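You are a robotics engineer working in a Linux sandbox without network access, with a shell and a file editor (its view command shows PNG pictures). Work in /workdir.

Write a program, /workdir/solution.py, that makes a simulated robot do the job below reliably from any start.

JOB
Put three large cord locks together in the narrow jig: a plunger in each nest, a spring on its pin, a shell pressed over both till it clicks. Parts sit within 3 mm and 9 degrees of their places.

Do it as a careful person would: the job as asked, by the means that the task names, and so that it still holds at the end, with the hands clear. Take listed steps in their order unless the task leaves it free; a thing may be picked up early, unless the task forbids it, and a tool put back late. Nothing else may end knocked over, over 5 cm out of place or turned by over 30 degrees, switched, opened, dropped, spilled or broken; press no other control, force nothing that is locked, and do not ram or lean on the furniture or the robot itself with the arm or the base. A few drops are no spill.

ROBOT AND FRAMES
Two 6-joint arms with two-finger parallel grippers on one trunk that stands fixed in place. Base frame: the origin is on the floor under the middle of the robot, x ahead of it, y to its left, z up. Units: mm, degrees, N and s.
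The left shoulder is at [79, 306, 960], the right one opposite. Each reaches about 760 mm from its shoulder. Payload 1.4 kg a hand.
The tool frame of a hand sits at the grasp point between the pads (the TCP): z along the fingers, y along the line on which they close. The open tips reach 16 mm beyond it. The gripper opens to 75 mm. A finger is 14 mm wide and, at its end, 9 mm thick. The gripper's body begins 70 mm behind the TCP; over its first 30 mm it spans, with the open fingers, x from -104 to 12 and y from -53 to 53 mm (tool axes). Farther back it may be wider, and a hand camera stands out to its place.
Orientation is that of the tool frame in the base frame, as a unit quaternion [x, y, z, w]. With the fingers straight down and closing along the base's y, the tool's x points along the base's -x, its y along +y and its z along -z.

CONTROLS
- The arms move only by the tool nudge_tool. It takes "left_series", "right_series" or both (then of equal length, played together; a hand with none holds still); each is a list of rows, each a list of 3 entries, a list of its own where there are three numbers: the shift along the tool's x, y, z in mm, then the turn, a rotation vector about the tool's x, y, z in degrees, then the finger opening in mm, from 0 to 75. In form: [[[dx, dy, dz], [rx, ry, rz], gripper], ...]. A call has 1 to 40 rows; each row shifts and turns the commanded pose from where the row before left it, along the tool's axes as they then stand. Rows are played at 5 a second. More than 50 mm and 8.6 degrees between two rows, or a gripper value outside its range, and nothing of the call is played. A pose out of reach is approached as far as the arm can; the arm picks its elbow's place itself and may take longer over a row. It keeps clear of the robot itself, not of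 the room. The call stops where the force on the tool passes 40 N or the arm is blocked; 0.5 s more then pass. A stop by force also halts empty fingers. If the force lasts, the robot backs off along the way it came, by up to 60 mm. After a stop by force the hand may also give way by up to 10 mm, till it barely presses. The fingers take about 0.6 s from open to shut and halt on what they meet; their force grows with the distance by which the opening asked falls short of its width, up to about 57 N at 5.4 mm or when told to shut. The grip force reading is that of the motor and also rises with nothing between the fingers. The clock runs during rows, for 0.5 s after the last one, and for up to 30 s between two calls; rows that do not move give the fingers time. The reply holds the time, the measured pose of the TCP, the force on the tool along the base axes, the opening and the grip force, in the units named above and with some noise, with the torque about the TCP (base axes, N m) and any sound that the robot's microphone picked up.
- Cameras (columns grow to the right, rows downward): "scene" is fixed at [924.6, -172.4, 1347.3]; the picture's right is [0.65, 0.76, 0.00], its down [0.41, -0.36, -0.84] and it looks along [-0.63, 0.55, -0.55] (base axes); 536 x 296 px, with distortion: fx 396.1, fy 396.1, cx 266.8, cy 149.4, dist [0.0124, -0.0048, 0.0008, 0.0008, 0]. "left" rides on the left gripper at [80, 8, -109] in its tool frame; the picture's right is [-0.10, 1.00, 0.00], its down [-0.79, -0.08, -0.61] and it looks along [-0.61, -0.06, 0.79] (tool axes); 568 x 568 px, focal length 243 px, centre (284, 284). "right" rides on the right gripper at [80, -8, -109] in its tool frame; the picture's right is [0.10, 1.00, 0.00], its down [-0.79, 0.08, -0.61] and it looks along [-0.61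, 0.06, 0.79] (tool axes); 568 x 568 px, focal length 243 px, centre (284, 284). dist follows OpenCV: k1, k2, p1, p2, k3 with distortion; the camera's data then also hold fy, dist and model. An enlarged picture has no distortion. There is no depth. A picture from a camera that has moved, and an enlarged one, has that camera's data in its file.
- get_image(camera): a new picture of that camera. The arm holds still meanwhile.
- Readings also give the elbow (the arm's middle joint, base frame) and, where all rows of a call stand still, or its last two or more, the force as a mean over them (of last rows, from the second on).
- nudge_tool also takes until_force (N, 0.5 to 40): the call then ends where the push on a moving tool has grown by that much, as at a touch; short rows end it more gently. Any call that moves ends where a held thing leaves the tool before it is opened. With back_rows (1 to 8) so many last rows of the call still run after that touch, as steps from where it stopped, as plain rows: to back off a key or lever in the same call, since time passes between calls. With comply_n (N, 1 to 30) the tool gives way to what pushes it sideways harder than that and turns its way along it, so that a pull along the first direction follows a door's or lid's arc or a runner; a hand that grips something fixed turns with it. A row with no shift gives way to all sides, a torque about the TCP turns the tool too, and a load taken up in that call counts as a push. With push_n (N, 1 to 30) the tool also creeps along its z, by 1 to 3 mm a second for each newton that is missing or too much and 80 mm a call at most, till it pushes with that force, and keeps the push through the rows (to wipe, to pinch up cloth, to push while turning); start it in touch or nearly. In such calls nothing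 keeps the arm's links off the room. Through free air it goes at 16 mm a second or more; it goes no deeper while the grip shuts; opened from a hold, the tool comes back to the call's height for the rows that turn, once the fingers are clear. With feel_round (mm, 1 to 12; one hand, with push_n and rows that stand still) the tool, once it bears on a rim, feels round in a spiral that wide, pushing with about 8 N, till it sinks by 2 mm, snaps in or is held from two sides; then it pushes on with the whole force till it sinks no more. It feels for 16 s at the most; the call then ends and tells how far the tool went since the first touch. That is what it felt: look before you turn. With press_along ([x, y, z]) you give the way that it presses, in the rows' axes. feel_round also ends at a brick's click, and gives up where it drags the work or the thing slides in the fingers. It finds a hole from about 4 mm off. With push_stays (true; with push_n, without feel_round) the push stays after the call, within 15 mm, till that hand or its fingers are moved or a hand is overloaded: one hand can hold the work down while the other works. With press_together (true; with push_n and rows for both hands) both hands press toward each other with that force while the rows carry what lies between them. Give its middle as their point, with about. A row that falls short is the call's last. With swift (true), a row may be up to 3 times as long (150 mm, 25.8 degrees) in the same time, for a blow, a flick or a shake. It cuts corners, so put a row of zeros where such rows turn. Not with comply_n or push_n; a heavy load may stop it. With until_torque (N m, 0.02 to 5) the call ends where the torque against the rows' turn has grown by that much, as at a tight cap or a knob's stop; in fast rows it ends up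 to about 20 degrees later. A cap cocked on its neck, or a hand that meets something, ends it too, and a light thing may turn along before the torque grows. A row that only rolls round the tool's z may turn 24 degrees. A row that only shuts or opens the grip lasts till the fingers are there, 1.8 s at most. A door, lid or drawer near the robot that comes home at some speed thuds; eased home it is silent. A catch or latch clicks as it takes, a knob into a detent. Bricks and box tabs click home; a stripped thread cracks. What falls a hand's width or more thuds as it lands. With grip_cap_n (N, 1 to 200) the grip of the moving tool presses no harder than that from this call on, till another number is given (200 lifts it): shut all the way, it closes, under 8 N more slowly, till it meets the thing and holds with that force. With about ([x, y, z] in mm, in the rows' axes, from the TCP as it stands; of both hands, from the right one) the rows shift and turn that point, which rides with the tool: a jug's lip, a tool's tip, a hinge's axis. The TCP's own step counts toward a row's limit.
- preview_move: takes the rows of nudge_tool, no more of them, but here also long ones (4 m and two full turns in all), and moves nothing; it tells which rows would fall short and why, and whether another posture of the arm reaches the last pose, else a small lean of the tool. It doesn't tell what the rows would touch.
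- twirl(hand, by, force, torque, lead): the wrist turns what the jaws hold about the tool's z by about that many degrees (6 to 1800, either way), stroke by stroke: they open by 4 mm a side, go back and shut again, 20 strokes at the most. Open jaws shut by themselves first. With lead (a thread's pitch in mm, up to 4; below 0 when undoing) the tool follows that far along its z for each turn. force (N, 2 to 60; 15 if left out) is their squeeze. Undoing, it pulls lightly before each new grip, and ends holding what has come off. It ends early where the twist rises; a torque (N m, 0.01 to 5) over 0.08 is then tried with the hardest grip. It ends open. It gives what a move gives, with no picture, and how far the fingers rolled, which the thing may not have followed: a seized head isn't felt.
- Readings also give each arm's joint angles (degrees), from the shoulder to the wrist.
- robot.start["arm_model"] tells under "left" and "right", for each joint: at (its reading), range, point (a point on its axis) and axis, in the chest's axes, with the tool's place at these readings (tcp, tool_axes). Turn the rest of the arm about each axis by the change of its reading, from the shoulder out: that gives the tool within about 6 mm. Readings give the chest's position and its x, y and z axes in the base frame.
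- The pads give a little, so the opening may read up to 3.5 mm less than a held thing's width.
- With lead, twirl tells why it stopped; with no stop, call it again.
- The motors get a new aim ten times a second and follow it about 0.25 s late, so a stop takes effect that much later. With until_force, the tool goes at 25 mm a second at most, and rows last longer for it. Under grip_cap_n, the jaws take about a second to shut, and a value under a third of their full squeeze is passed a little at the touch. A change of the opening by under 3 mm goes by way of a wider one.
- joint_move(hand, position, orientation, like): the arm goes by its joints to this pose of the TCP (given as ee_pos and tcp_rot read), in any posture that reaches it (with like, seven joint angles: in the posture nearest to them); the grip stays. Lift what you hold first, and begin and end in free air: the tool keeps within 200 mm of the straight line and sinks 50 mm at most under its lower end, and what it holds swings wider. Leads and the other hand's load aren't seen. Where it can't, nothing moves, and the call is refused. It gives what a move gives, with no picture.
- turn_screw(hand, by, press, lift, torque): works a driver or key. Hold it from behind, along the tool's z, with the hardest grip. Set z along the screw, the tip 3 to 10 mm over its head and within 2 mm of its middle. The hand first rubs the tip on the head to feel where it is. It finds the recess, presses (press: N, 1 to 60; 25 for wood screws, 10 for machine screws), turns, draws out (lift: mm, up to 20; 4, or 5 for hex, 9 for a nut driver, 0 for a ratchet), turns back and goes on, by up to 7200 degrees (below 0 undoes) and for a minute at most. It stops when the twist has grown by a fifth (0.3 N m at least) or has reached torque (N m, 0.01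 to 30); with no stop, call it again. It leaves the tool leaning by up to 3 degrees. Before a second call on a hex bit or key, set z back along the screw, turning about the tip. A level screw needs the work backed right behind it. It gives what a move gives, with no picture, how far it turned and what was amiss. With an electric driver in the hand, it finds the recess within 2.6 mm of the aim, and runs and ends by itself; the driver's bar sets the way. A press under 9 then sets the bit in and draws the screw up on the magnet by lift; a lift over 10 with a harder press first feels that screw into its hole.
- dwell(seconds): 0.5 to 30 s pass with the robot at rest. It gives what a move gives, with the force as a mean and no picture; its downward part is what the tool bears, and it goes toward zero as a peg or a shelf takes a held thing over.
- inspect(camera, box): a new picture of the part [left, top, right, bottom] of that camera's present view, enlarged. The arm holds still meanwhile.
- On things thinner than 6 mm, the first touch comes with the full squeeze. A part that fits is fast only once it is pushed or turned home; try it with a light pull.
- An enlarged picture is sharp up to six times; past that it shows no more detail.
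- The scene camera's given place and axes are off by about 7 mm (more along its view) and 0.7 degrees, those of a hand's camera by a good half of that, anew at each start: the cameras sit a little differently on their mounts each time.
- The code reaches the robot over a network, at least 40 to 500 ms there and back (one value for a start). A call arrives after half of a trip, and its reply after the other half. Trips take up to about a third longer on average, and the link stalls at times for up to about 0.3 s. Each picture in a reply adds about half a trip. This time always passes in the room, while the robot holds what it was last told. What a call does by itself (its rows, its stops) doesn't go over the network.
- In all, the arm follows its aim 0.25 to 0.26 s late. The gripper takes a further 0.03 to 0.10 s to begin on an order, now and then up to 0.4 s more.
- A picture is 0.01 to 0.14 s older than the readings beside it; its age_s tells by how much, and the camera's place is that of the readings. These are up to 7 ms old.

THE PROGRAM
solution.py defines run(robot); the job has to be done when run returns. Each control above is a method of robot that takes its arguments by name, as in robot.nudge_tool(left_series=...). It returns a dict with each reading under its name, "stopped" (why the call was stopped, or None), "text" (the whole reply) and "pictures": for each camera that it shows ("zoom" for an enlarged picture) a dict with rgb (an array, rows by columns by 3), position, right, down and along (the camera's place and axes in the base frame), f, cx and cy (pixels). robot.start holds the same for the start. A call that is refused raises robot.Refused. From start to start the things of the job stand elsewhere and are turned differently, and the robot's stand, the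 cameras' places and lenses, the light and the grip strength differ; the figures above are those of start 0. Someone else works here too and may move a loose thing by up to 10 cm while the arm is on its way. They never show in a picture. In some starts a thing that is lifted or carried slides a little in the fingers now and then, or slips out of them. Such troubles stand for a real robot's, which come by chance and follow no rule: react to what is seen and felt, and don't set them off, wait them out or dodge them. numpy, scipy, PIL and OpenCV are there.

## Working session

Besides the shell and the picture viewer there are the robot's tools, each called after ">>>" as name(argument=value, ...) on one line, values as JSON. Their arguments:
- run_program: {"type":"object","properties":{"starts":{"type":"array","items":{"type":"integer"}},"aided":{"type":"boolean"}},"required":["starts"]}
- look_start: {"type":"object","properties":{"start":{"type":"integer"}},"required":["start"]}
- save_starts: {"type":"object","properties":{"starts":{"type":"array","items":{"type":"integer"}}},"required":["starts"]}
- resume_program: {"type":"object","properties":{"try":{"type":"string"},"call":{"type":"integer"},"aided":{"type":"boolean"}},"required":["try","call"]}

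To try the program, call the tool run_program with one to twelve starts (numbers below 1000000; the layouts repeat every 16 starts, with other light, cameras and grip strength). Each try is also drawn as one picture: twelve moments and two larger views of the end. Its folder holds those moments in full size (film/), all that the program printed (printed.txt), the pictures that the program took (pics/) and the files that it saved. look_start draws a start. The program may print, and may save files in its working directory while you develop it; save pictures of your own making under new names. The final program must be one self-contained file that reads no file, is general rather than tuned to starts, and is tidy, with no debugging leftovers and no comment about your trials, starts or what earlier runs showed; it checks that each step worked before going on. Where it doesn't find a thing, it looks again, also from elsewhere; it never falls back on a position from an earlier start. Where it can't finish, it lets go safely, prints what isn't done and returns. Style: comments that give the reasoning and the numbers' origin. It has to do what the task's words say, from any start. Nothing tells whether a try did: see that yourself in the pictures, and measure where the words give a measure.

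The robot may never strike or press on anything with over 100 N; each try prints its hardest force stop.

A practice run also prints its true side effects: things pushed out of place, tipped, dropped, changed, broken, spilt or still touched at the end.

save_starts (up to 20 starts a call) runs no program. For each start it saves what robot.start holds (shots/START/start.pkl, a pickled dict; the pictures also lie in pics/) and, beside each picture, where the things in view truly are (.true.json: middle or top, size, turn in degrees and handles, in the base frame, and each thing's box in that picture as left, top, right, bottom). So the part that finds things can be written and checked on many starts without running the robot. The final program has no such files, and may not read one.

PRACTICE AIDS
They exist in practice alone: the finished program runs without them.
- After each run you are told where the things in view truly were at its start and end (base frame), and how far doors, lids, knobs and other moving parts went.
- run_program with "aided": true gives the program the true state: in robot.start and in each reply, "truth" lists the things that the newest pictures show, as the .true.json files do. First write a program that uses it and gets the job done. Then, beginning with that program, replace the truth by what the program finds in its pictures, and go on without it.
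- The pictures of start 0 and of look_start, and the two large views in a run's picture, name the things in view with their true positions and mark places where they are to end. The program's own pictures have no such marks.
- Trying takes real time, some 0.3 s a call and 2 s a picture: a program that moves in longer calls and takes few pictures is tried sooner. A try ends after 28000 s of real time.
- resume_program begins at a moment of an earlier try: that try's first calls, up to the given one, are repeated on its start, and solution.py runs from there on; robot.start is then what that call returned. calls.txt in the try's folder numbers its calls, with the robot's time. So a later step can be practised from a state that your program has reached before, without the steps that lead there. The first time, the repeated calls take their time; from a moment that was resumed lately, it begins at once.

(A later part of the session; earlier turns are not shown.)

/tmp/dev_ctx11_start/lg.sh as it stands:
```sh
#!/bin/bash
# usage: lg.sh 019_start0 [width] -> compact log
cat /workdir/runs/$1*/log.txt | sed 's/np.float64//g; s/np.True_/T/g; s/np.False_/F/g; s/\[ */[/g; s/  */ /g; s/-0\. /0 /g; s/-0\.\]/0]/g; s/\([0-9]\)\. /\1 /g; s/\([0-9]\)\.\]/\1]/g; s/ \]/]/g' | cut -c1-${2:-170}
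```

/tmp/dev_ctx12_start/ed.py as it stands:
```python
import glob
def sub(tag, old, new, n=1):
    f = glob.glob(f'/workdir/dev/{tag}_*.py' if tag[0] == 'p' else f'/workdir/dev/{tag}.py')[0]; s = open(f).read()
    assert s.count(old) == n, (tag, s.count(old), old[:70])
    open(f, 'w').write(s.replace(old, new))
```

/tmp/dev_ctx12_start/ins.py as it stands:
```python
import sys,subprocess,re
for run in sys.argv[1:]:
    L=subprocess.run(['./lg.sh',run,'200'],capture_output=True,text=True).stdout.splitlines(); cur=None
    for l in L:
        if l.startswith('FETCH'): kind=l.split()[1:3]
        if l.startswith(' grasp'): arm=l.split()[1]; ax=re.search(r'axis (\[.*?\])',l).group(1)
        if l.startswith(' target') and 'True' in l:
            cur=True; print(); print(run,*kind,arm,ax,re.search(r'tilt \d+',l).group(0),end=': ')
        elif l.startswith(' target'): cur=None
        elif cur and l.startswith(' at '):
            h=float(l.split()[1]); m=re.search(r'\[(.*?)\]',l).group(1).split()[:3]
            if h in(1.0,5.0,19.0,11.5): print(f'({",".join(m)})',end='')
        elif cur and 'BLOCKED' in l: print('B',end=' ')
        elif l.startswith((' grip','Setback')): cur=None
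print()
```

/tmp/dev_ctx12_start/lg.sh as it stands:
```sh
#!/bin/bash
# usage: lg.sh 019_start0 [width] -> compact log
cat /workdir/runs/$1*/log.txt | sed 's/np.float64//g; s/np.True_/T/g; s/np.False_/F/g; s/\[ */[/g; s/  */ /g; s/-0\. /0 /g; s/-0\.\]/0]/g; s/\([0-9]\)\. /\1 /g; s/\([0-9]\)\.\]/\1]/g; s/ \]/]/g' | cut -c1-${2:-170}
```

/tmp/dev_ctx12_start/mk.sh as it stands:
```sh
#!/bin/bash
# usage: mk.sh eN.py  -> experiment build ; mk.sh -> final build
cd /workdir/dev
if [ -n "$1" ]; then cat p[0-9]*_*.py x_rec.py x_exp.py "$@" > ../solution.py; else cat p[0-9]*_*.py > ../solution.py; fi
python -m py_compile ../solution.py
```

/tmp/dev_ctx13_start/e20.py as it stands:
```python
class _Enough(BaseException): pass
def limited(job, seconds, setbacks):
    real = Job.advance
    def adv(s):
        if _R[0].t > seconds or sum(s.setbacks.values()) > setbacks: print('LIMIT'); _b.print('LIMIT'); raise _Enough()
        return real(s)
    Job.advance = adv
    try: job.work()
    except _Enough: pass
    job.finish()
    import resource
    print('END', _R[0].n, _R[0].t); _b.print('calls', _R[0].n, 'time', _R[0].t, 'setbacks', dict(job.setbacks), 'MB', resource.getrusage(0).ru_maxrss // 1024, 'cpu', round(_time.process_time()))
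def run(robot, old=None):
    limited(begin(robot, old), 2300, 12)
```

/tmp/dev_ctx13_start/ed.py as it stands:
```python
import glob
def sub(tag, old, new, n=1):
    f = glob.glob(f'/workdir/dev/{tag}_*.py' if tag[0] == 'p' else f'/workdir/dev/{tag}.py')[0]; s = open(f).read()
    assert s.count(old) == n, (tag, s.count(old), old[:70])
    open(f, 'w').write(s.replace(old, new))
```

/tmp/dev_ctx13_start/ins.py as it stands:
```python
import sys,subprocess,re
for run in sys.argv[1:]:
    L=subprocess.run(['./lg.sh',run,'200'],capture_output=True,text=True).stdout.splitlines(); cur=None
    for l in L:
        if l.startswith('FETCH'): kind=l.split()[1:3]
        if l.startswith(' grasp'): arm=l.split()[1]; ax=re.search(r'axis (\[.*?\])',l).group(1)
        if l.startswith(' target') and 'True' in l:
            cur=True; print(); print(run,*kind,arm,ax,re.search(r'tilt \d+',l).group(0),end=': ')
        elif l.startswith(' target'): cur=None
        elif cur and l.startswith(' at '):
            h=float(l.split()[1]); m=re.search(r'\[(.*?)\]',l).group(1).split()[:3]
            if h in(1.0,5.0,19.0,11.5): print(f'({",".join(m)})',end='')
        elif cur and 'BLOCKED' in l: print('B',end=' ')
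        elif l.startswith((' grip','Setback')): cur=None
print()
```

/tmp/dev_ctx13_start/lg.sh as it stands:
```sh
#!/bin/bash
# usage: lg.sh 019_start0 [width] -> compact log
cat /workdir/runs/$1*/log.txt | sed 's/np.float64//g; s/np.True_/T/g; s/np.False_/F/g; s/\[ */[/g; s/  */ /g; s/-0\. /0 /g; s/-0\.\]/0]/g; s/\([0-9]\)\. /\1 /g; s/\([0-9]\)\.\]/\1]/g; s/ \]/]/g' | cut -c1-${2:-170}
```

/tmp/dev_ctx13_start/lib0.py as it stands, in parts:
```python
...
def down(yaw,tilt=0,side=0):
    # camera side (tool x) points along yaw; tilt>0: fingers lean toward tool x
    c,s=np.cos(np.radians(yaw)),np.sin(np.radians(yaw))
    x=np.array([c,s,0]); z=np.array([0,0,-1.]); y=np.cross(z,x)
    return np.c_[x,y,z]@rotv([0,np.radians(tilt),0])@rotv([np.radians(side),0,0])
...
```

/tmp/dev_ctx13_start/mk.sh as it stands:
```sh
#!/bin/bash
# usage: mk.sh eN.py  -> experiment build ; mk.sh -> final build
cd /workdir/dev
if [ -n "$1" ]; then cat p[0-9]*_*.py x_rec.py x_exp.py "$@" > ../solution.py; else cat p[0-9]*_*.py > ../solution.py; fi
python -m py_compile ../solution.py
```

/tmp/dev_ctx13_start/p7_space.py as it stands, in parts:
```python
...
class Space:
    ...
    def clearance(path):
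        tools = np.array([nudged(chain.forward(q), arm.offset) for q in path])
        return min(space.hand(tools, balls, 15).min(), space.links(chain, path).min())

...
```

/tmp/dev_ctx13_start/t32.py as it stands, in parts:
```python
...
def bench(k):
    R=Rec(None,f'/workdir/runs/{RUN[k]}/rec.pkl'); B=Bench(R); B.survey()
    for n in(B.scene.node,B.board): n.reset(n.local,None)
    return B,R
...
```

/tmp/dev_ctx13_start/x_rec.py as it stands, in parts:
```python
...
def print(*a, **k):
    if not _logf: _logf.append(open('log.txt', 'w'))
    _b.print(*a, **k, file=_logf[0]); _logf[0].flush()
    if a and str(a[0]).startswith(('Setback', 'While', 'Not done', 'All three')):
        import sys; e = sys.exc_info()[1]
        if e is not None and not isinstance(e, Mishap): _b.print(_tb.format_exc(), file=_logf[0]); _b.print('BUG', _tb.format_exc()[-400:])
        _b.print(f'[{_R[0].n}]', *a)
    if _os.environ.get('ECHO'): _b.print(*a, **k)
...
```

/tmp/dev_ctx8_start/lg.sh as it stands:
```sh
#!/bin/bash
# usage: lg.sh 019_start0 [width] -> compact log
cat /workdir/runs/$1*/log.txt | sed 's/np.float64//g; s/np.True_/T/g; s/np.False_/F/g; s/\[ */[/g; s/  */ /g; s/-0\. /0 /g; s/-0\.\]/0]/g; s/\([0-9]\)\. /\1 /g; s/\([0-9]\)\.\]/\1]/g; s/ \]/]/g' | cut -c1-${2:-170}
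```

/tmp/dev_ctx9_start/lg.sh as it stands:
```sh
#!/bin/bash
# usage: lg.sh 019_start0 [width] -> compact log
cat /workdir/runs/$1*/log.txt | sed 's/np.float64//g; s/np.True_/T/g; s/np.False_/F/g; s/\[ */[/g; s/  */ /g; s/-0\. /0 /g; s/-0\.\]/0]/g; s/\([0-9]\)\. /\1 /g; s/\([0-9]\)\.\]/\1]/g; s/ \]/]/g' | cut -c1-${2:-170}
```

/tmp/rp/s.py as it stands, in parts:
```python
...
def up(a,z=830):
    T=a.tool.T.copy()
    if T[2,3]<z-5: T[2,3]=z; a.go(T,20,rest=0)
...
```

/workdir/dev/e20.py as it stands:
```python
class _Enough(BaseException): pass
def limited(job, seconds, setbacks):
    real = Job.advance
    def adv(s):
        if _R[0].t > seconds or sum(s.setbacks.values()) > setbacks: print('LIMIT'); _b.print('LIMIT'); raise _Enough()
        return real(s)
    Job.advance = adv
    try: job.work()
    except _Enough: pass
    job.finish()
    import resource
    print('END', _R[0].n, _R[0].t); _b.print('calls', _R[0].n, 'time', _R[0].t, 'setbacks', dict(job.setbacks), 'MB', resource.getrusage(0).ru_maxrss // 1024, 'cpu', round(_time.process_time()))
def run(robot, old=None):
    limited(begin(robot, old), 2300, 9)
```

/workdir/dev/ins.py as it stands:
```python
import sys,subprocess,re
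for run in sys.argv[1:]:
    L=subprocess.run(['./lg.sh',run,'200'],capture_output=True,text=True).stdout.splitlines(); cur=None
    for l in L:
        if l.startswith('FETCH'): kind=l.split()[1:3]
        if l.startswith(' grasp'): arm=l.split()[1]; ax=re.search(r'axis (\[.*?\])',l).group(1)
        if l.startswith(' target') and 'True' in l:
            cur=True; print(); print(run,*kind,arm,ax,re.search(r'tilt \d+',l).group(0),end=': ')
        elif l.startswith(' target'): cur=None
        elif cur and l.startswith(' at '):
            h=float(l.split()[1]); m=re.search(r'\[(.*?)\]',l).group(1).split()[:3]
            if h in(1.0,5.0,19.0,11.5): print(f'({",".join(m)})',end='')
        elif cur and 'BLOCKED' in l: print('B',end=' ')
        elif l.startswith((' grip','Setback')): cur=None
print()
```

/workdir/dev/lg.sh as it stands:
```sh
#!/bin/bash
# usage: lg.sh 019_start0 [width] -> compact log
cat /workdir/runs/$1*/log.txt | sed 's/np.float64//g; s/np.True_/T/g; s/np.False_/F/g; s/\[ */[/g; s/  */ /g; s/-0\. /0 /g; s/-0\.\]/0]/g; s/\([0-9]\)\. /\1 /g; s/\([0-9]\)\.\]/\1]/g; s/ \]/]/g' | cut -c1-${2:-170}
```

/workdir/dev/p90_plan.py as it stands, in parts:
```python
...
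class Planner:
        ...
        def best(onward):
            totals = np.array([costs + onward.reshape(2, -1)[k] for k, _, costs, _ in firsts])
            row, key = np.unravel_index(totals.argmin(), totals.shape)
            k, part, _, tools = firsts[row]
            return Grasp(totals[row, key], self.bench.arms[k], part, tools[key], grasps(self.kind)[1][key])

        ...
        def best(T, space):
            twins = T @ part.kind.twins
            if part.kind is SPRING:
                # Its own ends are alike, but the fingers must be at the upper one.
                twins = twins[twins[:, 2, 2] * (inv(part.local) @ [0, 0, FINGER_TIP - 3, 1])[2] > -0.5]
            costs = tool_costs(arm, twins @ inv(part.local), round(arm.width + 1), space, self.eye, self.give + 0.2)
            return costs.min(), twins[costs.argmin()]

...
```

```bash
cd /workdir/dev; python ins.py 034_start53 034_start60; cat /tmp/t36_all.txt | tail -n +8; ./lg.sh 034_start53 170 | grep -v "^ fix\|^ obs\|^ seek\|^ at\|^ bear\|^ slide\|^ bias" | sed -n 1,150p
```

```text
034_start53 plunger 2 left [0 1 0] tilt 57: (1,0.4,1.7)
034_start53 spring 2 left [0.9 -0.5 0] tilt 54: (0.2,-0.1,-0.3)
034_start53 shell 2 left [0 -1 0] tilt 57: (0.8,-0.1,0.1)(1.4,0.4,-0.1)
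034_start53 plunger 1 left [0 -1 0] tilt 45: (0.7,0.2,1.9)
034_start53 spring 1 left [-0.5 0.9 0] tilt 45: (0.2,-0.5,-1.2)
034_start53 shell 1 left [0 -1 0] tilt 46: (0.4,-0.3,-0.7)(1,0,1)
034_start53 plunger 0 left [0 -1 0] tilt 36: (0.9,0.6,1.3)
034_start53 spring 0 left [1 0 0] tilt 38: (1.5,1,0)
034_start53 shell 0 left [1 0 0] tilt 47: (0.3,0.3,0.5)(0.4,0.1,0)
034_start60 plunger 0 left [1 0 0] tilt 31: (0,0.3,0.2)
034_start60 spring 0 left [0.9 0.5 0] tilt 33: (-0.1,-0.3,0.5)
034_start60 shell 0 left [1 0 0] tilt 28: (-0.2,0.5,-1)(-0.1,0.9,0.8)
034_start60 plunger 1 left [1 0 0] tilt 33: (0.2,-0.2,0.2)
034_start60 plunger 2 left [1 0 0] tilt 41: (0.7,1.2,4.5)B (0.6,0.8,0.5)
034_start60 spring 1 left [0.9 0.5 0] tilt 44: (-0.2,-0.6,0.7)
034_start60 spring 2 left [-0.9 0.3 0] tilt 38: (0.8,4.6,5.2)B (1.1,3,4.5)B (-0.3,-0.5,-0.6)
034_start60 shell 1 left [1 0 0] tilt 33: (-0.1,0.2,-1.2)(-0.5,-0.6,1.2)
034_start60 shell 2 left [1 0 0] tilt 40: (-0.1,-0.5,0)(0.4,0.3,1.1)
9: l0p0h0l1l2p1p2h1h2 [1s] pl0:ly 21/21 c0 | sp0:ly 18/18 c0 | sh0:ly 45/45 c3 | pl1:ly 27/27 c3 | pl2*:lx 18/18 c28 [21s] | pl2*:lx 21/69 c16 [20s] | pl2:ly 42/42 c1 | sp1:lx 27/27 c0 | sp2:ly 42/42 c1 | sh1:lx 39/39 c6 | sh2*R:lz 48/48 c46 [12s] | sh2*:rx 60/30 c17 [10s] | sh2:ly 45/45 c3 | 
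1: l0p0h0l1l2p1p2h1h2 [1s] pl0:ly 33/33 c0 | sp0:ly 18/18 c0 | sh0:ly 33/33 c1 | pl1:ly 33/33 c2 | pl2:ly 36/36 c3 | sp1:ly 24/24 c0 | sp2R:lx 39/31 c22 [15s] | sh1:ly 30/30 c3 | sh2:ly 36/36 c6 | 
2: l0p0h0l1l2p1p2h1h2 [2s] pl0:ly 39/39 c1 | sp0:lx 18/18 c0 | sh0:ly 15/15 c1 | pl1:ly 18/18 c2 | pl2:lx 42/42 c6 | sp1:ly 33/33 c0 | sp2*R:lx 19/7 c26 [19s] | sp2:lx 27/27 c0 | sh1:ly 30/30 c1 | sh2:ly 42/42 c2 | 
0: l0p0h0l1l2p1p2h1h2 [2s] pl0:ly 21/21 c2 | sp0:lx 18/18 c0 | sh0:ly 21/21 c1 | pl1:lx 3/3 c6 | pl2:lx 45/45 c8 [17s] | sp1:lx 18/18 c0 | sp2:ly 18/18 c0 | sh1:ly 30/30 c4 | sh2:lx 24/24 c8 | 
6: l2p2h2l1p1h1l0p0h0 [1s] pl2:ly 51/51 c3 | sp2:lx 48/48 c2 | sh2:rx 42/42 c6 | pl1:ly 33/33 c2 | sp1:ly 33/33 c0 | sh1*:ry 30/30 c8 [12s] | sh1:ly 33/33 c2 | pl0*:ry 48/48 c6 [29s] | pl0:ly 30/30 c0 | sp0:lx 33/33 c4 | sh0*:rx 33/33 c29 [13s] | sh0:lx 60/30 c16 [13s] | 
8: l0p0h0l1l2p1p2h1h2 [1s] pl0:ly 24/24 c0 | sp0:lx 18/18 c0 | sh0:ly 15/15 c1 | pl1:ly 18/18 c2 | pl2:rx 45/45 c6 | sp1:ly 18/18 c0 | sp2:ly 39/39 c2 | sh1:ly 24/24 c2 | sh2:rx 45/45 c8 | 
10: l2p2h2l1p1h1l0p0h0 [1s] pl2:ly 48/48 c2 | sp2:lx 48/48 c2 | sh2:rx 39/39 c6 | pl1:ly 33/33 c0 | sp1:lx 42/42 c1 | sh1:rx 33/33 c6 | pl0:rx 30/30 c7 | sp0:rx 42/42 c3 | sh0*:rz 24/24 c29 [10s] | sh0*:rx 60/30 c15 [12s] | sh0:ly 36/36 c2 | 
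11: l0p0h0l1l2p1p2h1h2 [1s] pl0:ly 27/27 c4 | sp0:ly 12/12 c1 | sh0:ly 36/36 c5 | pl1:ly 24/24 c4 | pl2:lx 18/18 c5 | sp1:ly 18/18 c2 | sp2:lx 18/18 c2 | sh1:ly 33/33 c6 | sh2*R:lx 33/33 c46 [15s] | sh2:lx 60/30 c21 [8s] | 
13: l0p0h0l1l2p1p2h1h2 [2s] pl0:ly 18/18 c0 | sp0:ly 18/18 c0 | sh0:ly 33/33 c1 | pl1:ly 0/0 c3 | pl2:lx 3/3 c8 | sp1:lx 18/18 c0 | sp2:ly 33/33 c4 | sh1:ly 18/18 c3 | sh2:ly 12/12 c3 | 
 grip 1 14 13.9 
 grip 4 14 14.4 
survey 11 [661 63 740] board [14.2 -112.1 0] leaflet [-28.2 214.7 0] cpu 11
order ['pl2', 'sp2', 'sh2', 'pl1', 'sp1', 'sh1', 'pl0', 'sp0', 'sh0'] cpu 0
review t=12
 note 29 cpu 22 unsure set()
 found shell [70.1 -270 14] up [0.1 0 1] doubt 0.0 nest None home False
 found shell [118.9 -259.1 14.1] up [0.1 0 1] doubt 0.0 nest None home False
 found plunger [-68.2 -241.9 11.4] up [0 0 1] doubt 0.0 nest None home False
 found shell [-170.9 -172.4 14] up [-0.1 0 1] doubt 0.0 nest None home False
 found plunger [-49.5 -80.1 20.4] up [0 0 1] doubt 0.0 nest None home False
 found plunger [-124.4 -207.3 11.4] up [0 0 1] doubt 0.0 nest None home False
 found spring [134.4 -103.4 2.6] up [0 1 0] doubt 0.0 nest None home False
 found spring [-127.7 -156.9 8.4] up [0 0 1] doubt 0.0 nest None home False
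 found spring [-224.5 -16.9 8.4] up [0 0 1] doubt 0.0 nest None home False
FETCH plunger 2 t=12 call 29
 grasp left cost 15.2 (seat 8.5) [-68.2 -241.9 11.4] axis [0 1 0] tilt 56 rough False stroke None cpu 0
 confirm 37 plunger [-68.4 -241.9 12] up [0 0 1] doubt 0.0 nest None home False moved [-0.1 0.2 0.6]
 grasp left cost 15.2 (seat 8.5) [-68.4 -241.9 12] axis [0 1 0] tilt 56 rough False stroke None cpu 0
 grip 45 0 5.5 
 target t=99 final False [-35 -259 11.4] up [0 0 1] tilt 57 cpu 20
 grip 57 14.5 14.3 
 confirm 62 plunger [-32.4 -259.3 11.8] up [0 0 1] doubt 0.0 nest None home False moved [0.3 -0.8 -2.8]
FETCH plunger 2 t=139 call 62
 grasp left cost 12.4 (seat 7.7) [-32.4 -259.3 11.8] axis [0 1 0] tilt 56 rough False stroke None cpu 0
 confirm 66 plunger [-27.3 -254.8 11.4] up [0 0 1] doubt 0.0 nest None home False moved [6.8 -0.4 -0.4]
 grasp left cost 12.4 (seat 7.7) [-27.3 -254.8 11.4] axis [0 1 0] tilt 56 rough False stroke None cpu 0
 grip 76 0 5.4 
 target t=171 final True [68.5 0 28.8] up [0 0 1] tilt 57 cpu 0
 grip 93 14.4 13.9 
 examine 96 2 [('plunger', True, False, '[-0.5 0 -0.2]')]
FETCH spring 2 t=207 call 96
 grasp left cost 7.7 (seat 2.4) [-127.7 -156.9 8.4] axis [0.9 -0.5 0] tilt 54 rough False stroke None cpu 0
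 confirm 102 spring [-128.5 -157 8.4] up [0 0 1] doubt 0.0 nest None home False moved [-0.6 0.5 0]
 grasp left cost 7.6 (seat 2.4) [-128.5 -157 8.4] axis [0.9 -0.5 0] tilt 54 rough False stroke None cpu 0
 grip 117 0 3.9 
 target t=256 final True [67.9 0.1 40.3] up [0 0 1] tilt 54 cpu 0
 grip 135 12.9 12.7 
 spring? True [1 1 1 0.05 0.05 0.06 0.05]
 examine 138 2 [('plunger', True, False, '[-0.4 -0.2 0]'), ('spring', True, False, '[-0.5 -0.1 0]')]
FETCH shell 2 t=300 call 138
 grasp right cost 16.5 (seat 6.8) [118.9 -259.1 14.1] axis [0 -1 0] tilt 37 rough False stroke None cpu 9
 confirm 147 shell [118.5 -259.6 14.7] up [-0.1 0 1] doubt 1.9 nest None home False moved [-0.6 0 0.6]
 grasp right cost 18.2 (seat 6.8) [118.5 -259.6 14.7] axis [0 -1 0] tilt 40 rough False stroke None cpu 0
 grip 157 0 11.5 
 target t=362 final False [-35 -259 14] up [0 0 1] tilt 37 cpu 0
 grip 169 20.5 20.5 
 confirm 174 shell [-37.7 -260.9 14.4] up [-0.1 0 1] doubt 0.0 nest None home False moved [-0.8 0.7 0]
FETCH shell 2 t=383 call 174
 grasp left cost 16.2 (seat 6.5) [-170.9 -172.4 14] axis [0 -1 0] tilt 33 rough False stroke None cpu 12
 confirm 181 shell [-171.1 -172.7 14] up [-0.1 0 1] doubt 0.0 nest None home False moved [-0.4 -0.1 -0.1]
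 grasp left cost 16.3 (seat 6.5) [-171.1 -172.7 14] axis [0 -1 0] tilt 34 rough False stroke None cpu 0
 grip 188 0 11.3 
 target t=435 final False [-140 -139 14] up [0 0 1] tilt 28 cpu 0
 grip 200 20.3 20.6 
 confirm 205 shell [-139.2 -140.8 13.7] up [0.1 0 1] doubt 0.0 nest None home False moved [-0.2 -1.8 -1.1]
FETCH shell 2 t=456 call 205
 grasp left cost 10.5 (seat 6.5) [-139.2 -140.8 13.7] axis [0 -1 0] tilt 50 rough False stroke None cpu 0
 confirm 211 shell [-139 -141 13.7] up [0.1 0 1] doubt 0.9 nest None home False moved [0 -0.2 0]
 grasp left cost 11.3 (seat 6.5) [-139 -141 13.7] axis [0 -1 0] tilt 49 rough False stroke None cpu 0
 grip 218 0 11.4 
 target t=487 final True [68 -0.1 38.4] up [0 0 1] tilt 57 cpu 0
 spring? True [1 1 1 0.09 0.07 0.09 0.08]
 spring? True [0.99 1 1 0.03 0.02 0.02 0.02]
 grip 242 20.4 20.6 
 examine 245 2 [('shell', True, True, '[0.1 0.3 -0.2]'), ('plunger', True, False, '[-0.5 -0.1 -0.1]'), ('spring', True, False, '[-0.5 -0.1 0]')]
FETCH plunger 1 t=545 call 245
 grasp left cost 1.1 (seat 0.6) [-124.4 -207.3 11.4] axis [0 -1 0] tilt 45 rough False stroke None cpu 0
 confirm 251 plunger [-124.4 -207.5 11.7] up [0 0 1] doubt 0.1 nest None home False moved [-0.2 -0.2 0.3]
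 grasp left cost 1.3 (seat 0.6) [-124.4 -207.5 11.7] axis [0 -1 0] tilt 45 rough False stroke None cpu 0
 grip 258 0 5.3 
 target t=578 final True [0 0 28.8] up [0 0 1] tilt 45 cpu 0
 grip 272 14.3 14.5 
 examine 275 1 [('plunger', True, False, '[-0.3 0.1 -0.1]')]
FETCH spring 1 t=609 call 275
 grasp left cost 3.2 (seat 0.6) [-224.5 -16.9 8.4] axis [-0.5 0.9 0] tilt 45 rough False stroke None cpu 0
 confirm 281 spring [-225.4 -15.9 8.1] up [0 0 1] doubt 0.0 nest None home False moved [0 1.3 -0.3]
 grasp left cost 3.2 (seat 0.6) [-225.4 -15.9 8.1] axis [-0.5 0.9 0] tilt 45 rough False stroke None cpu 0
 grip 288 0 3.6 
 target t=641 final True [-0.3 0.2 40.4] up [0 0 1] tilt 45 cpu 0
 grip 302 12.6 12.7 
 spring? True [1 0.99 0.97 0 0 0.66 0.17]
 examine 305 1 [('plunger', True, False, '[-0.3 -0.1 -0.2]'), ('spring', True, False, '[-0.2 0.1 -0.2]')]
FETCH shell 1 t=671 call 305
 grasp left cost 3.4 (seat 2.2) [-37.7 -260.9 14.4] axis [0 -1 0] tilt 52 rough False stroke None cpu 0
 confirm 311 shell [-37.9 -261.1 14.3] up [-0.1 0 1] doubt 0.0 nest None home False moved [-0.3 0 -0.1]
 grasp left cost 3.5 (seat 2.2) [-37.9 -261.1 14.3] axis [0 -1 0] tilt 53 rough False stroke None cpu 0
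 grip 318 0 11.8 
 target t=702 final True [-0.2 0.1 38.2] up [0 0 1] tilt 46 cpu 0
 spring? True [1 0.99 0.99 0 0 0.52 0.32]
 spring? True [1 0.97 0.98 0.01 0.01 0.16 0]
 grip 342 20.8 20.5 
 examine 345 1 [('shell', True, True, '[0.3 0.3 -0.3]'), ('plunger', True, False, '[-0.3 -0.1 -0.2]'), ('spring', True, False, '[-0.2 0.1 -0.2]')]
FETCH plunger 0 t=759 call 345
 grasp left cost 18.4 (seat 0.2) [-49.5 -80.1 20.4] axis [0 -1 0] tilt 36 rough True stroke None cpu 24
 confirm 351 plunger [-49.9 -80 20.3] up [0 0 1] doubt 0.0 nest None home False moved [-0.3 0.3 -0.1]
 grasp left cost 18.5 (seat 0.2) [-49.9 -80 20.3] axis [0 -1 0] tilt 36 rough True stroke None cpu 4
 grip 358 0 4.9 
 target t=818 final True [-68.5 0 28.8] up [0 0 1] tilt 36 cpu 0
 grip 375 13.9 13.8 
 examine 378 0 [('plunger', True, False, '[0.1 0.2 -0.5]')]
FETCH spring 0 t=852 call 378
 grasp right cost 43.5 (seat 0.2) [134.4 -103.4 2.6] axis [1 0 0] tilt 48 rough True stroke None cpu 12
 MOVED board [2.4 1.8 0] [0 0 -1.4]
 confirm 385 spring [133.7 -103.8 2.5] up [0 1 0] doubt 0.0 nest None home False moved [0 0 0]
 grasp right cost 63.5 (seat 0.2) [133.7 -103.8 2.5] axis [0.8 0 -0.6] tilt 51 rough False stroke [7.39 -27.01 0] cpu 3
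FETCH spring 0 t=882 call 385
 grasp right cost 63.5 (seat 0.2) [133.7 -103.8 2.5] axis [0.8 0 -0.6] tilt 51 rough False stroke [7.39 -27.01 0] cpu 12
 confirm 391 spring [133.6 -103.5 2.5] up [0 1 0] doubt 0.0 nest None home False moved [0.2 0.2 0.1]
 grasp right cost 63.5 (seat 0.2) [133.6 -103.5 2.5] axis [0.8 0 -0.6] tilt 51 rough False stroke [7.39 -27.01 0] cpu 3
review t=959
 note 431 cpu 15 unsure set()
 gone spring [133.6 -103.2 2.6] up [0 1 0] doubt 0.0 nest None home False
 found spring [135.3 -121.6 2.6] up [0 1 0] doubt 0.0 nest None home False
FETCH spring 0 t=966 call 431
 grasp right cost 40.4 (seat 0.2) [135.3 -121.6 2.6] axis [1 0 0] tilt 45 rough True stroke None cpu 10
 confirm 437 spring [135.2 -121.3 2.6] up [0 1 0] doubt 0.0 nest None home False moved [0.2 0.3 0]
 grasp right cost 38.2 (seat 0.2) [135.2 -121.3 2.6] axis [1 0 0] tilt 48 rough True stroke None cpu 2
 BLOCKED
 BLOCKED
 BLOCKED
Setback: the fingers did not get round the spring
FETCH spring 0 t=1056 call 459
 grasp right cost 44.4 (seat 0.2) [135.2 -121.3 2.6] axis [1 0 0] tilt 48 rough True stroke None cpu 12
Setback: the spring is hidden from both cameras
FETCH spring 0 t=1078 call 466
 grasp right cost 50.4 (seat 0.2) [135.2 -121.3 2.6] axis [1 0 0] tilt 48 rough True stroke None cpu 11
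Setback: the spring does not lie where it was seen
review t=1101
 note 492 cpu 17 unsure set()
 found spring [137.1 -146.6 2.6] up [0 1 0] doubt 0.0 nest None home False
FETCH spring 0 t=1108 call 492
 grasp right cost 32.9 (seat 0.2) [137.1 -146.6 2.6] axis [1 0 0] tilt 42 rough True stroke None cpu 12
 confirm 498 spring [136.5 -147 2.6] up [0 1 0] doubt 0.0 nest None home False moved [-0.7 0.2 0]
 grasp right cost 33.4 (seat 0.2) [136.5 -147 2.6] axis [1 0 0] tilt 42 rough True stroke None cpu 3
 grip 508 0 3.9 
 target t=1183 final False [-35 -259 2.6] up [0 1 0] tilt 41 cpu 0
 grip 520 12.9 12.6 
 confirm 525 spring [-37.5 -262.7 2.6] up [0 1 0] doubt 0.0 nest None home False moved [-3.9 1.1 -0.3]
FETCH spring 0 t=1204 call 525
 grasp left cost 7.3 (seat 0.2) [-37.5 -262.7 2.6] axis [1 0 0] tilt 51 rough False stroke None cpu 0
 confirm 532 spring [-37.4 -263 2.7] up [0 1 0] doubt 0.0 nest None home False moved [-0.1 -0.3 0.1]
 grasp left cost 7.2 (seat 0.2) [-37.4 -263 2.7] axis [1 0 0] tilt 51 rough False stroke None cpu 0
 BLOCKED
 grip 550 0 3.5 
 target t=1262 final True [-68.5 0.3 40] up [0 0 -1] tilt 38 cpu 0
 grip 569 12.5 12.9 
 spring? None [0.99 0.99 0.97 0.23 0.07 0.09 0.06]
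 spring? True [0.93 0.99 0.99 0 0 0 0]
 examine 576 0 [('plunger', True, False, '[0.2 -0.1 -0.2]'), ('spring', True, False, '[0.3 -0.1 -0.2]')]
```

View /workdir/runs/034_start53/film.png

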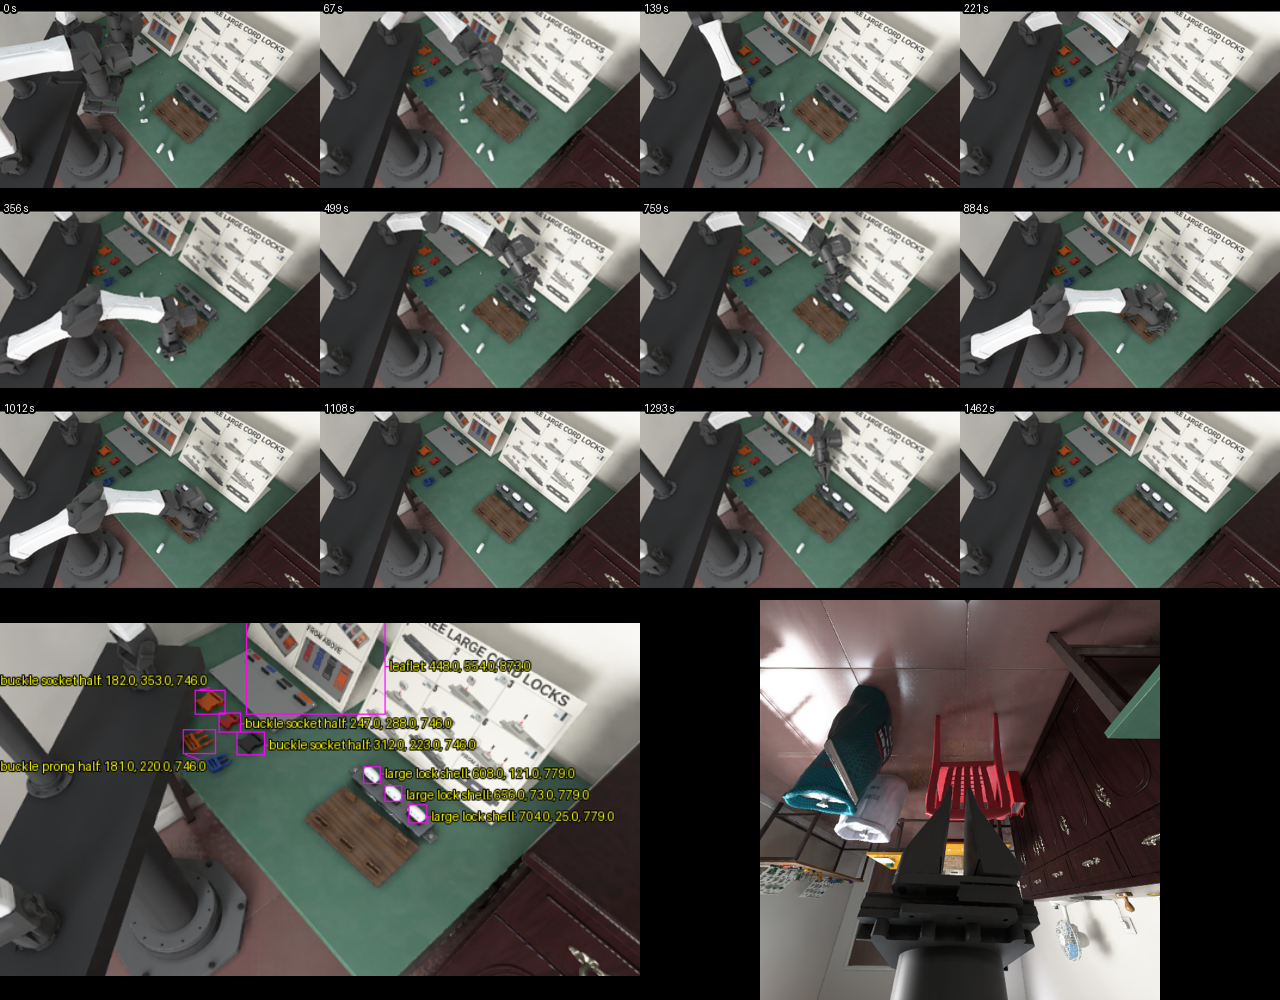

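```bash
cd /workdir/dev; ./lg.sh 034_start60 170 | grep -v "^ fix\|^ obs\|^ seek\|^ at\|^ bear\|^ slide\|^ bias" | sed -n 38,75p;  ./lg.sh 034_start53 170 | awk '/confirm 385/{c=1} /confirm 498/{c=0} c' | cut -c1-150
```

```text
 target t=188 final True [-68.4 -0.2 38.4] up [0 0 1] tilt 28 cpu 0
 spring? True [0.98 0.99 0.96 0 0 0 0]
 spring? True [0.95 0.82 0.82 0 0 0 0]
 grip 126 48.8 49.1 
 examine 129 0 [('shell', True, True, '[0.3 -0.1 0.1]'), ('plunger', True, False, '[0.3 -0.2 -0.1]'), ('spring', True, False, '[0.1 -0.2 0]')]
FETCH plunger 1 t=227 call 129
 grasp left cost 7.7 (seat 3.7) [141.8 -245.8 11.4] axis [1 0 0] tilt 33 rough False stroke None cpu 0
 confirm 135 plunger [141.4 -245.9 11.9] up [0 0 1] doubt 0.3 nest None home False moved [-0.1 0.4 0.5]
 grasp left cost 7.6 (seat 3.7) [141.4 -245.9 11.9] axis [1 0 0] tilt 33 rough False stroke None cpu 0
 grip 142 0 29.5 
 target t=252 final True [0 0 28.8] up [0 0 1] tilt 33 cpu 0
 grip 156 38.5 38.5 
 examine 159 1 [('plunger', True, False, '[0.3 -0.3 -0.1]')]
FETCH plunger 2 t=274 call 159
 grasp right cost 20.6 (seat 3.9) [235.2 -92.5 11.4] axis [0 -1 0] tilt 57 rough False stroke None cpu 22
 confirm 168 plunger [234.7 -92.6 11.6] up [0 0 1] doubt 0.0 nest None home False moved [-0.1 0.5 0.2]
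 grasp left cost 20.5 (seat 3.9) [234.7 -92.6 11.6] axis [0 -1 0] tilt 54 rough False stroke None cpu 0
Setback: no clear way was found for the right arm
 grip 169 44.5 44.3 
FETCH plunger 2 t=328 call 170
 grasp left cost 21.5 (seat 3.9) [234.7 -92.6 11.6] axis [0 -1 0] tilt 54 rough False stroke None cpu 22
Setback: no clear way was found for the right arm
 grip 171 50.3 50.6 
FETCH plunger 2 t=354 call 172
 grasp left cost 27.5 (seat 3.9) [234.7 -92.6 11.6] axis [0 -1 0] tilt 54 rough False stroke None cpu 19
Setback: no clear way was found for the right arm
 grip 173 56.6 56.7 
FETCH plunger 2 t=376 call 174
 grasp right cost 28.7 (seat 3.9) [234.7 -92.6 11.6] axis [0 -1 0] tilt 57 rough False stroke None cpu 21
 confirm 178 plunger [234.4 -92.5 11.4] up [0 0 1] doubt 0.0 nest None home False moved [0.1 0.3 -0.2]
 grasp right cost 28.8 (seat 3.9) [234.4 -92.5 11.4] axis [0 -1 0] tilt 57 rough False stroke None cpu 0
 grip 189 0 5.3 
 target t=418 final False [205 -214 11.4] up [0 0 1] tilt 56 cpu 0
 grip 204 14.3 14.1 
 confirm 209 plunger [202.2 -212 11.6] up [0 0 1] doubt 0.1 nest None home False moved [0.1 1 -1.9]
FETCH plunger 2 t=440 call 209
 grasp left cost 6.0 (seat 3.9) [202.2 -212 11.6] axis [-1 0 0] tilt 42 rough False stroke None cpu 0
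 confirm 217 plunger [202.1 -212 11.4] up [0 0 1] doubt 0.3 nest None home False moved [0 0.1 -0.2]
 confirm 385 spring [133.7 -103.8 2.5] up [0 1 0] doubt 0.0 nest None home False moved [0 0 0]
 grasp right cost 63.5 (seat 0.2) [133.7 -103.8 2.5] axis [0.8 0 -0.6] tilt 51 rough False stroke [7.39 -27.01 0] cpu 3
FETCH spring 0 t=882 call 385
 grasp right cost 63.5 (seat 0.2) [133.7 -103.8 2.5] axis [0.8 0 -0.6] tilt 51 rough False stroke [7.39 -27.01 0] cpu 12
 fix 387 right 0.89
 obs 391 jigo- brdo79 fngs0 m0.5+0.3
 obs 391 spo99 sps96
 confirm 391 spring [133.6 -103.5 2.5] up [0 1 0] doubt 0.0 nest None home False moved [0.2 0.2 0.1]
 grasp right cost 63.5 (seat 0.2) [133.6 -103.5 2.5] axis [0.8 0 -0.6] tilt 51 rough False stroke [7.39 -27.01 0] cpu 3
 obs 395 jigo- brdo70 fngs73 sps94 spo- m0.5+0.4
 at 3.9 miss [1.6 0.4 -1 -0.1 0.1 0] side 1.3 F2 n2 
 obs 402 jigo- brdo69 fngs76 sps99 spo- m0.7+0.3
 at 3.9 miss [0.3 -0.8 -0.4 0 0 0.2] side -0.5 F3 n5 
 obs 406 jigo- brdo69 fngs79 sps97 spo- m0.7+0.1
 at 3.9 miss [-0.5 0.1 -0.1 -0.1 0 0] side -0.1 F3 n2 
 obs 409 jigo- brdo71 fngs80 sps100 spo- m0.9+0.8
 at 0.0 miss [-1.7 0.6 -0.3 -0.3 -0.3 0.1] side 0.1 F4 n1 
 slide 410 [0 0 -2.5] [-5.5 -3.4 3.9] None
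 slide 411 [7.4 -27 0] [10.6 4.7 -2.5] None
review t=959
 note 431 cpu 15 unsure set()
 gone spring [133.6 -103.2 2.6] up [0 1 0] doubt 0.0 nest None home False
 found spring [135.3 -121.6 2.6] up [0 1 0] doubt 0.0 nest None home False
FETCH spring 0 t=966 call 431
 grasp right cost 40.4 (seat 0.2) [135.3 -121.6 2.6] axis [1 0 0] tilt 45 rough True stroke None cpu 10
 fix 433 right 0.87
 obs 437 jigo- brdo83 fngs86 m1.1+0.6
 obs 437 spo100 sps97 | sp [0.2 0.3 0] [0 0 -6.9]
 confirm 437 spring [135.2 -121.3 2.6] up [0 1 0] doubt 0.0 nest None home False moved [0.2 0.3 0]
 grasp right cost 38.2 (seat 0.2) [135.2 -121.3 2.6] axis [1 0 0] tilt 48 rough True stroke None cpu 2
 obs 440 jigo- brdo74 fngs0 sps- spo- m1.0-0.3
 at 7.0 miss [-0.6 -0.4 -1.5 -0.4 0 -0.2] side 0.3 F2 n1 
 obs 443 jigo- brdo70 fngs0 sps- spo- m1.1+0.0
 at 0.0 miss [-3.1 0.9 -2.1 -0.5 -0.2 -0.2] side 0.2 F3 n1 
 BLOCKED
 obs 447 jigo- brdo74 fngs0 sps- spo- m1.1-0.0
 at 7.0 miss [-0.3 -0.3 -1.4 -0.3 0.2 -0.3] side 0.4 F1 n1 
 obs 450 jigo- brdo70 fngs70 sps- spo- m1.0-0.4
 at 0.0 miss [-3.2 1.5 -1.1 -0.6 -0.2 -0.2] side 0.1 F4 n1 
 BLOCKED
 obs 454 jigo- brdo77 fngs70 sps- spo- m1.1-0.2
 at 7.0 miss [1.3 -0.4 -0.8 -0.1 0.5 -0.5] side 0.8 F2 n1 
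 obs 457 jigo- brdo71 fngs79 sps- spo- m1.1-0.1
 at 0.0 miss [-3 1.6 -2.2 -0.6 -0.3 -0.1] side 0.8 F4 n1 
 BLOCKED
Setback: the fingers did not get round the spring
FETCH spring 0 t=1056 call 459
 grasp right cost 44.4 (seat 0.2) [135.2 -121.3 2.6] axis [1 0 0] tilt 48 rough True stroke None cpu 12
 fix 461 right 0.84
 obs 465 jigo- brdo75 fngs84 m1.1+0.2
 obs 465 spo0 sps0
Setback: the spring is hidden from both cameras
FETCH spring 0 t=1078 call 466
 grasp right cost 50.4 (seat 0.2) [135.2 -121.3 2.6] axis [1 0 0] tilt 48 rough True stroke None cpu 11
 fix 468 right 0.83
 obs 472 jigo- brdo75 fngs85 m1.2+0.2
Setback: the spring does not lie where it was seen
review t=1101
 note 492 cpu 17 unsure set()
 found spring [137.1 -146.6 2.6] up [0 1 0] doubt 0.0 nest None home False
FETCH spring 0 t=1108 call 492
 grasp right cost 32.9 (seat 0.2) [137.1 -146.6 2.6] axis [1 0 0] tilt 42 rough True stroke None cpu 12
 fix 494 right 0.89
 obs 498 jigo- brdo73 fngs98 m1.4+0.4
 obs 498 spo100 sps94
```

```bash
cd /workdir/dev; ./lg.sh 034_start60 170 | awk '/FETCH spring 2/{c=1} /FETCH shell 1/{c=0} c' | cut -c1-150;  ./lg.sh 034_start60 170 | awk '/confirm 217/{c=1} /FETCH spring 1/{c=0} c' | cut -c1-150
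```

```text
FETCH spring 2 t=565 call 284
 grasp left cost 2.5 (seat 0.5) [-197.4 -99 8.4] axis [-0.9 0.3 0] tilt 39 rough False stroke None cpu 0
 fix 286 left 0.86
 obs 290 jigo- brdo- fngs72 m0.4+0.0
 obs 290 spo100 sps99
 confirm 290 spring [-198 -98.7 8.4] up [0 0 1] doubt 0.0 nest None home False moved [0.3 0.6 0]
 grasp left cost 2.5 (seat 0.5) [-198 -98.7 8.4] axis [-0.9 0.3 0] tilt 39 rough False stroke None cpu 0
 obs 293 jigo- brdo- fngs81 sps98 spo100 m0.4-0.0
 at 14.4 miss [-1.4 0.9 -1 0.1 0.5 -0.5] side 0.6 F1 n1 
 obs 296 jigo- brdo- fngs76 sps96 spo100 m0.4-0.1
 at 0.0 miss [-1.3 -0.2 -1.1 0.5 0.6 -0.8] side 0.3 F2 n1 
 grip 297 0 3.7 
 obs 300 jigo- brdo- fngs86 sps100 spo98 | sp [-0.6 0 -0.6] [0 0 0] m0.4-0.2
 target t=592 final True [68.2 -0.4 40.3] up [0 0 1] tilt 38 cpu 0
 fix 302 left 0.93
 obs 304 jigo88 brdo- fngs84 pls93 plo92 sps- spo99 m0.3-0.4
 obs 307 jigo91 brdo- fngs92 pls92 plo90 sps- spo89 m0.3-0.5
 at 12.3 miss [-0.7 -1.1 1.2 -0.3 0.7 0.6] side 0.2 F1 n1 
 obs 310 jigo91 brdo- fngs93 m0.1-0.5
 at 5.0 miss [0.8 4.6 5.2 1.3 0 0.6] side 1.1 F5 n1 
 BLOCKED
 bias -1.1
 obs 314 jigo94 brdo- fngs94 pls96 plo91 sps- spo95 m0.1-0.5
 at 12.3 miss [-0.3 -2.6 -1.1 -0.4 0.6 0.2] side -0.7 F2 n1 
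 obs 319 jigo93 brdo- fngs94 pls95 plo89 sps- spo84 m0.0-0.3
 at 12.3 miss [0.2 -1 -0.9 -0.1 0.4 0.2] side -0.6 F0 n3 
 obs 322 jigo92 brdo- fngs94 pls92 plo90 sps- spo89 m-0.0-0.4
 at 12.3 miss [0.1 0.5 0.1 0.1 0.3 0.3] side 0.1 F0 n1 
 obs 325 jigo91 brdo- fngs95 m-0.1-0.4
 at 5.0 miss [1.1 3 4.5 1.1 0 0.3] side 0.2 F4 n1 
 BLOCKED
 bias -1.1
 obs 329 jigo92 brdo- fngs94 pls91 plo90 sps- spo85 m-0.2-0.1
 at 12.3 miss [-0.6 -0.9 -1 0 0.4 0.2] side 0.2 F0 n1 
 obs 332 jigo92 brdo- fngs94 m-0.2-0.3
 at 5.0 miss [-0.3 -0.5 -0.6 -0.1 0.4 0.2] side 0.1 F1 n1 
 bias -1.1
 grip 333 12.7 12.8 
 obs 336 jigo88 brdo- fngs97 m-0.2+0.2
 seek shell 0.2 [6.5 0.1 -3.2 -3 4.6 -1.4] cpu 0.6
 seek plunger 0.92 [-0.3 -0.4 -4.1 0.4 0.1 -0.1] cpu 0.9
 obs 336 jigo88 brdo- fngs97 pls92 plo90 m-0.2+0.2
 spring? True [0.99 0.96 0.98 0.05 0.02 0 0]
 examine 336 2 [('plunger', True, False, '[-0.4 -0.4 -0.1]'), ('spring', True, False, '[-0.3 -0.5 -0.1]')]
 confirm 217 plunger [202.1 -212 11.4] up [0 0 1] doubt 0.3 nest None home False moved [0 0.1 -0.2]
 grasp left cost 6.2 (seat 3.9) [202.1 -212 11.4] axis [1 0 0] tilt 42 rough False stroke None cpu 0
 obs 221 jigo- brdo- fngs89 pls94 plo87 m0.4-0.1
 at 20.5 miss [0.1 -0.1 2 0 0.5 0.7] side -1.3 F1 n2 
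 obs 225 jigo- brdo- fngs89 pls95 plo87 m0.4-0.3
 at 20.5 miss [0.9 -1 0.5 -0.2 0.6 0.7] side -0.1 F1 n2 
 obs 228 jigo- brdo- fngs88 pls98 plo89 m0.4-0.0
 at 0.0 miss [0 0.7 0.5 0.1 0.6 0.4] side -0.1 F2 n1 
 grip 229 0 29.6 
 obs 232 jigo- brdo- fngs93 pls97 plo93 m0.4+0.1
 target t=483 final True [68.5 0 28.8] up [0 0 1] tilt 41 cpu 0
 fix 234 left 0.87
 obs 236 jigo92 brdo- fngs98 pls- plo90 m0.6+0.2
 obs 239 jigo89 brdo- fngs99 pls- plo85 m0.5+0.0
 at 10.0 miss [-0.3 0.3 0.5 -1 -0.6 0] side 0.4 F2 n1 
 obs 242 jigo83 brdo- fngs98 pls- plo85 | tool [-0.3 -1.5 0.9] [-0.1 -0.1 -0.1] m0.5+0.4
 at 1.0 miss [0.7 1.2 4.5 -0.2 -1 0.1] side -0.0 F6 n1 
 BLOCKED
 bias -0.5
 obs 246 jigo85 brdo- fngs100 pls- plo87 m0.6+0.4
 at 10.0 miss [-0.3 -0.3 -0.4 -1.4 -0.9 -0.1] side 0.1 F2 n1 
 obs 249 jigo85 brdo- fngs97 pls- plo86 m0.6+0.6
 at 1.0 miss [0.6 0.8 0.5 -1.6 -1.5 -0.1] side -0.1 F1 n1 
 bias -0.5
 grip 250 38.6 38.6 
 obs 253 jigo89 brdo- fngs98 m0.6+0.4
 seek shell 0.44 [-0.4 0.8 -7.9 4 0.1 -0.6] cpu 1.1
 seek plunger 0.88 [-0.4 -0.2 -4.2 0 0.3 -0.6] cpu 1.0
 obs 253 jigo90 brdo- fngs98 pls98 plo87 m0.6+0.4
 examine 253 2 [('plunger', True, False, '[-0.3 -0.4 -0.2]')]
```

```bash
cd /workdir/dev; cat > /tmp/e1.py <<'EOF'
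from ed import sub
sub('p92', '''                self.bias[arm] += outward / 2
''', '')
sub('p92', '''(self.bias[arm] + outward) * out''', '''outward * out''')
sub('p92', '''SEARCH = (0, 0), (-1.1, 0), (1.0, 0), (-2.2, 0), (-0.5, -1.2), (-0.5, 1.2), (0, 0), (2.0, 0)''',
 '''SEARCH = (-0.5, 0), (-1.5, 0), (0.5, 0), (-0.5, 0), (-2.5, 0), (-0.5, -1.2), (-0.5, 1.2), (1.5, 0)''')
sub('p92', '''        self.bias = dict.fromkeys(self.bench.arms, -0.5)      # mm outward: where the search has ended so far
''', '')
sub('x_exp', '''
    if s.held: print(f'   bias {s.bias[arm]:.1f}')''', '')
sub('p7', '''    return best[1] if best[0] > 3 else None''', '''    # Beside something tall the hand may have little room from the outset: the way must not make that worse.
    return best[1] if best[0] > min(3, clearance(np.array([up[-1], down[0]])) - 1) else None''')
EOF
PYTHONPATH=. python /tmp/e1.py; ./mk.sh e20.py
```

```text
(no output)
```

>>> run_program(starts=[41,43])

```text
start 41: the program ran to its end; ended at 1385 s after 667 calls; force stops 0; side effects: none; picture: runs/035_start41/film.png
truly, at the start (base frame, mm): large lock plunger middle [479.0, -27.0, 752.0], turned 116.0 degrees; large lock plunger middle [358.0, 292.0, 752.0], turned -168.0 degrees; large lock plunger middle [473.0, 2.0, 743.0], turned 164.0 degrees; large lock spring middle [450.0, 235.0, 748.0], turned 102.0 degrees; large lock shell middle [569.0, -76.0, 754.0], turned -126.0 degrees; large lock shell middle [652.0, 27.0, 746.0], turned 11.0 degrees; large lock shell middle [555.0, 182.0, 754.0], turned 175.0 degrees; buckle socket half middle [276.0, 329.0, 746.0], turned -43.0 degrees; buckle prong half middle [211.0, 261.0, 746.0], turned -53.0 degrees; buckle socket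 half middle [211.0, 394.0, 746.0], turned -37.0 degrees; lock parts board middle [523.0, 82.0, 756.0], turned -45.0 degrees; buckle prong half middle [146.0, 326.0, 746.0], turned -51.0 degrees; buckle socket half middle [146.0, 459.0, 746.0], turned -40.0 degrees
truly, at the end (base frame, mm): large lock spring middle [668.0, 131.0, 781.0], turned -60.0 degrees; large lock plunger middle [668.0, 131.0, 770.0], turned -45.0 degrees; large lock shell middle [572.0, 227.0, 779.0], turned -44.0 degrees; large lock shell middle [668.0, 131.0, 779.0], turned 134.0 degrees; large lock shell middle [620.0, 179.0, 779.0], turned 135.0 degrees; buckle socket half middle [146.0, 459.0, 746.0], turned -40.0 degrees; buckle socket half middle [211.0, 394.0, 746.0], turned -37.0 degrees; leaflet middle [413.0, 660.0, 873.0], turned -45.0 degrees; buckle socket half middle [276.0, 329.0, 746.0], turned -43.0 degrees; buckle prong half middle [146.0, 326.0, 746.0], turned -51.0 degrees; buckle prong half middle [211.0, 261.0, 746.0], turned -53.0 degrees
truly, parts that move: first sideboard drawer slides from 0 (shut) to 300 (open) mm: 0 at the start, 0 to 0 on the way, 0 at the end
[155] Setback: the fingers did not get round the shell
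[455] Setback: the fingers did not get round the shell
[483] Setback: the fingers did not get round the shell
[667] All three cord locks are put together.
calls 667 time 1385.3 setbacks {0: 1, 1: 2} MB 327 cpu 491

start 43: the program ran to its end; ended at 1047 s after 501 calls; force stops 0; side effects: none; picture: runs/035_start43/film.png
truly, at the start (base frame, mm): large lock plunger middle [320.0, 206.0, 752.0], turned -35.0 degrees; large lock spring middle [284.0, 390.0, 748.0], turned 79.0 degrees; large lock plunger middle [426.0, 336.0, 761.0], turned -54.0 degrees; large lock spring middle [306.0, 361.0, 748.0], turned 144.0 degrees; large lock plunger middle [488.0, 168.0, 752.0], turned 149.0 degrees; large lock shell middle [607.0, 235.0, 746.0], turned 138.0 degrees; large lock shell middle [597.0, 388.0, 754.0], turned 69.0 degrees; large lock shell middle [325.0, 299.0, 754.0], turned 55.0 degrees; buckle prong half middle [115.0, 184.0, 746.0], turned -8.0 degrees; buckle socket half middle [113.0, 278.0, 746.0], turned 2.0 degrees; lock parts board middle [478.0, 273.0, 756.0], turned -1.0 degrees; leaflet middle [446.0, 591.0, 873.0], turned 11.0 degrees; leaflet middle [-25.0, 609.0, 873.0], turned 0.0 degrees
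truly, at the end (base frame, mm): large lock spring middle [530.0, 415.0, 781.0], turned 100.0 degrees; large lock plunger middle [530.0, 415.0, 770.0], turned 0.0 degrees; large lock shell middle [530.0, 415.0, 779.0], turned -180.0 degrees; large lock shell middle [462.0, 415.0, 779.0], turned 0.0 degrees; large lock shell middle [394.0, 415.0, 779.0], turned 1.0 degrees; leaflet middle [-25.0, 609.0, 873.0], turned 0.0 degrees; leaflet middle [446.0, 591.0, 873.0], turned 11.0 degrees; buckle socket half middle [113.0, 278.0, 746.0], turned 2.0 degrees
truly, parts that move: first sideboard drawer slides from 0 (shut) to 300 (open) mm: 0 at the start, 0 to 0 on the way, 0 at the end
[414] Setback: the shell has turned in the fingers
[501] All three cord locks are put together.
calls 501 time 1046.8 setbacks {2: 1} MB 277 cpu 349
```

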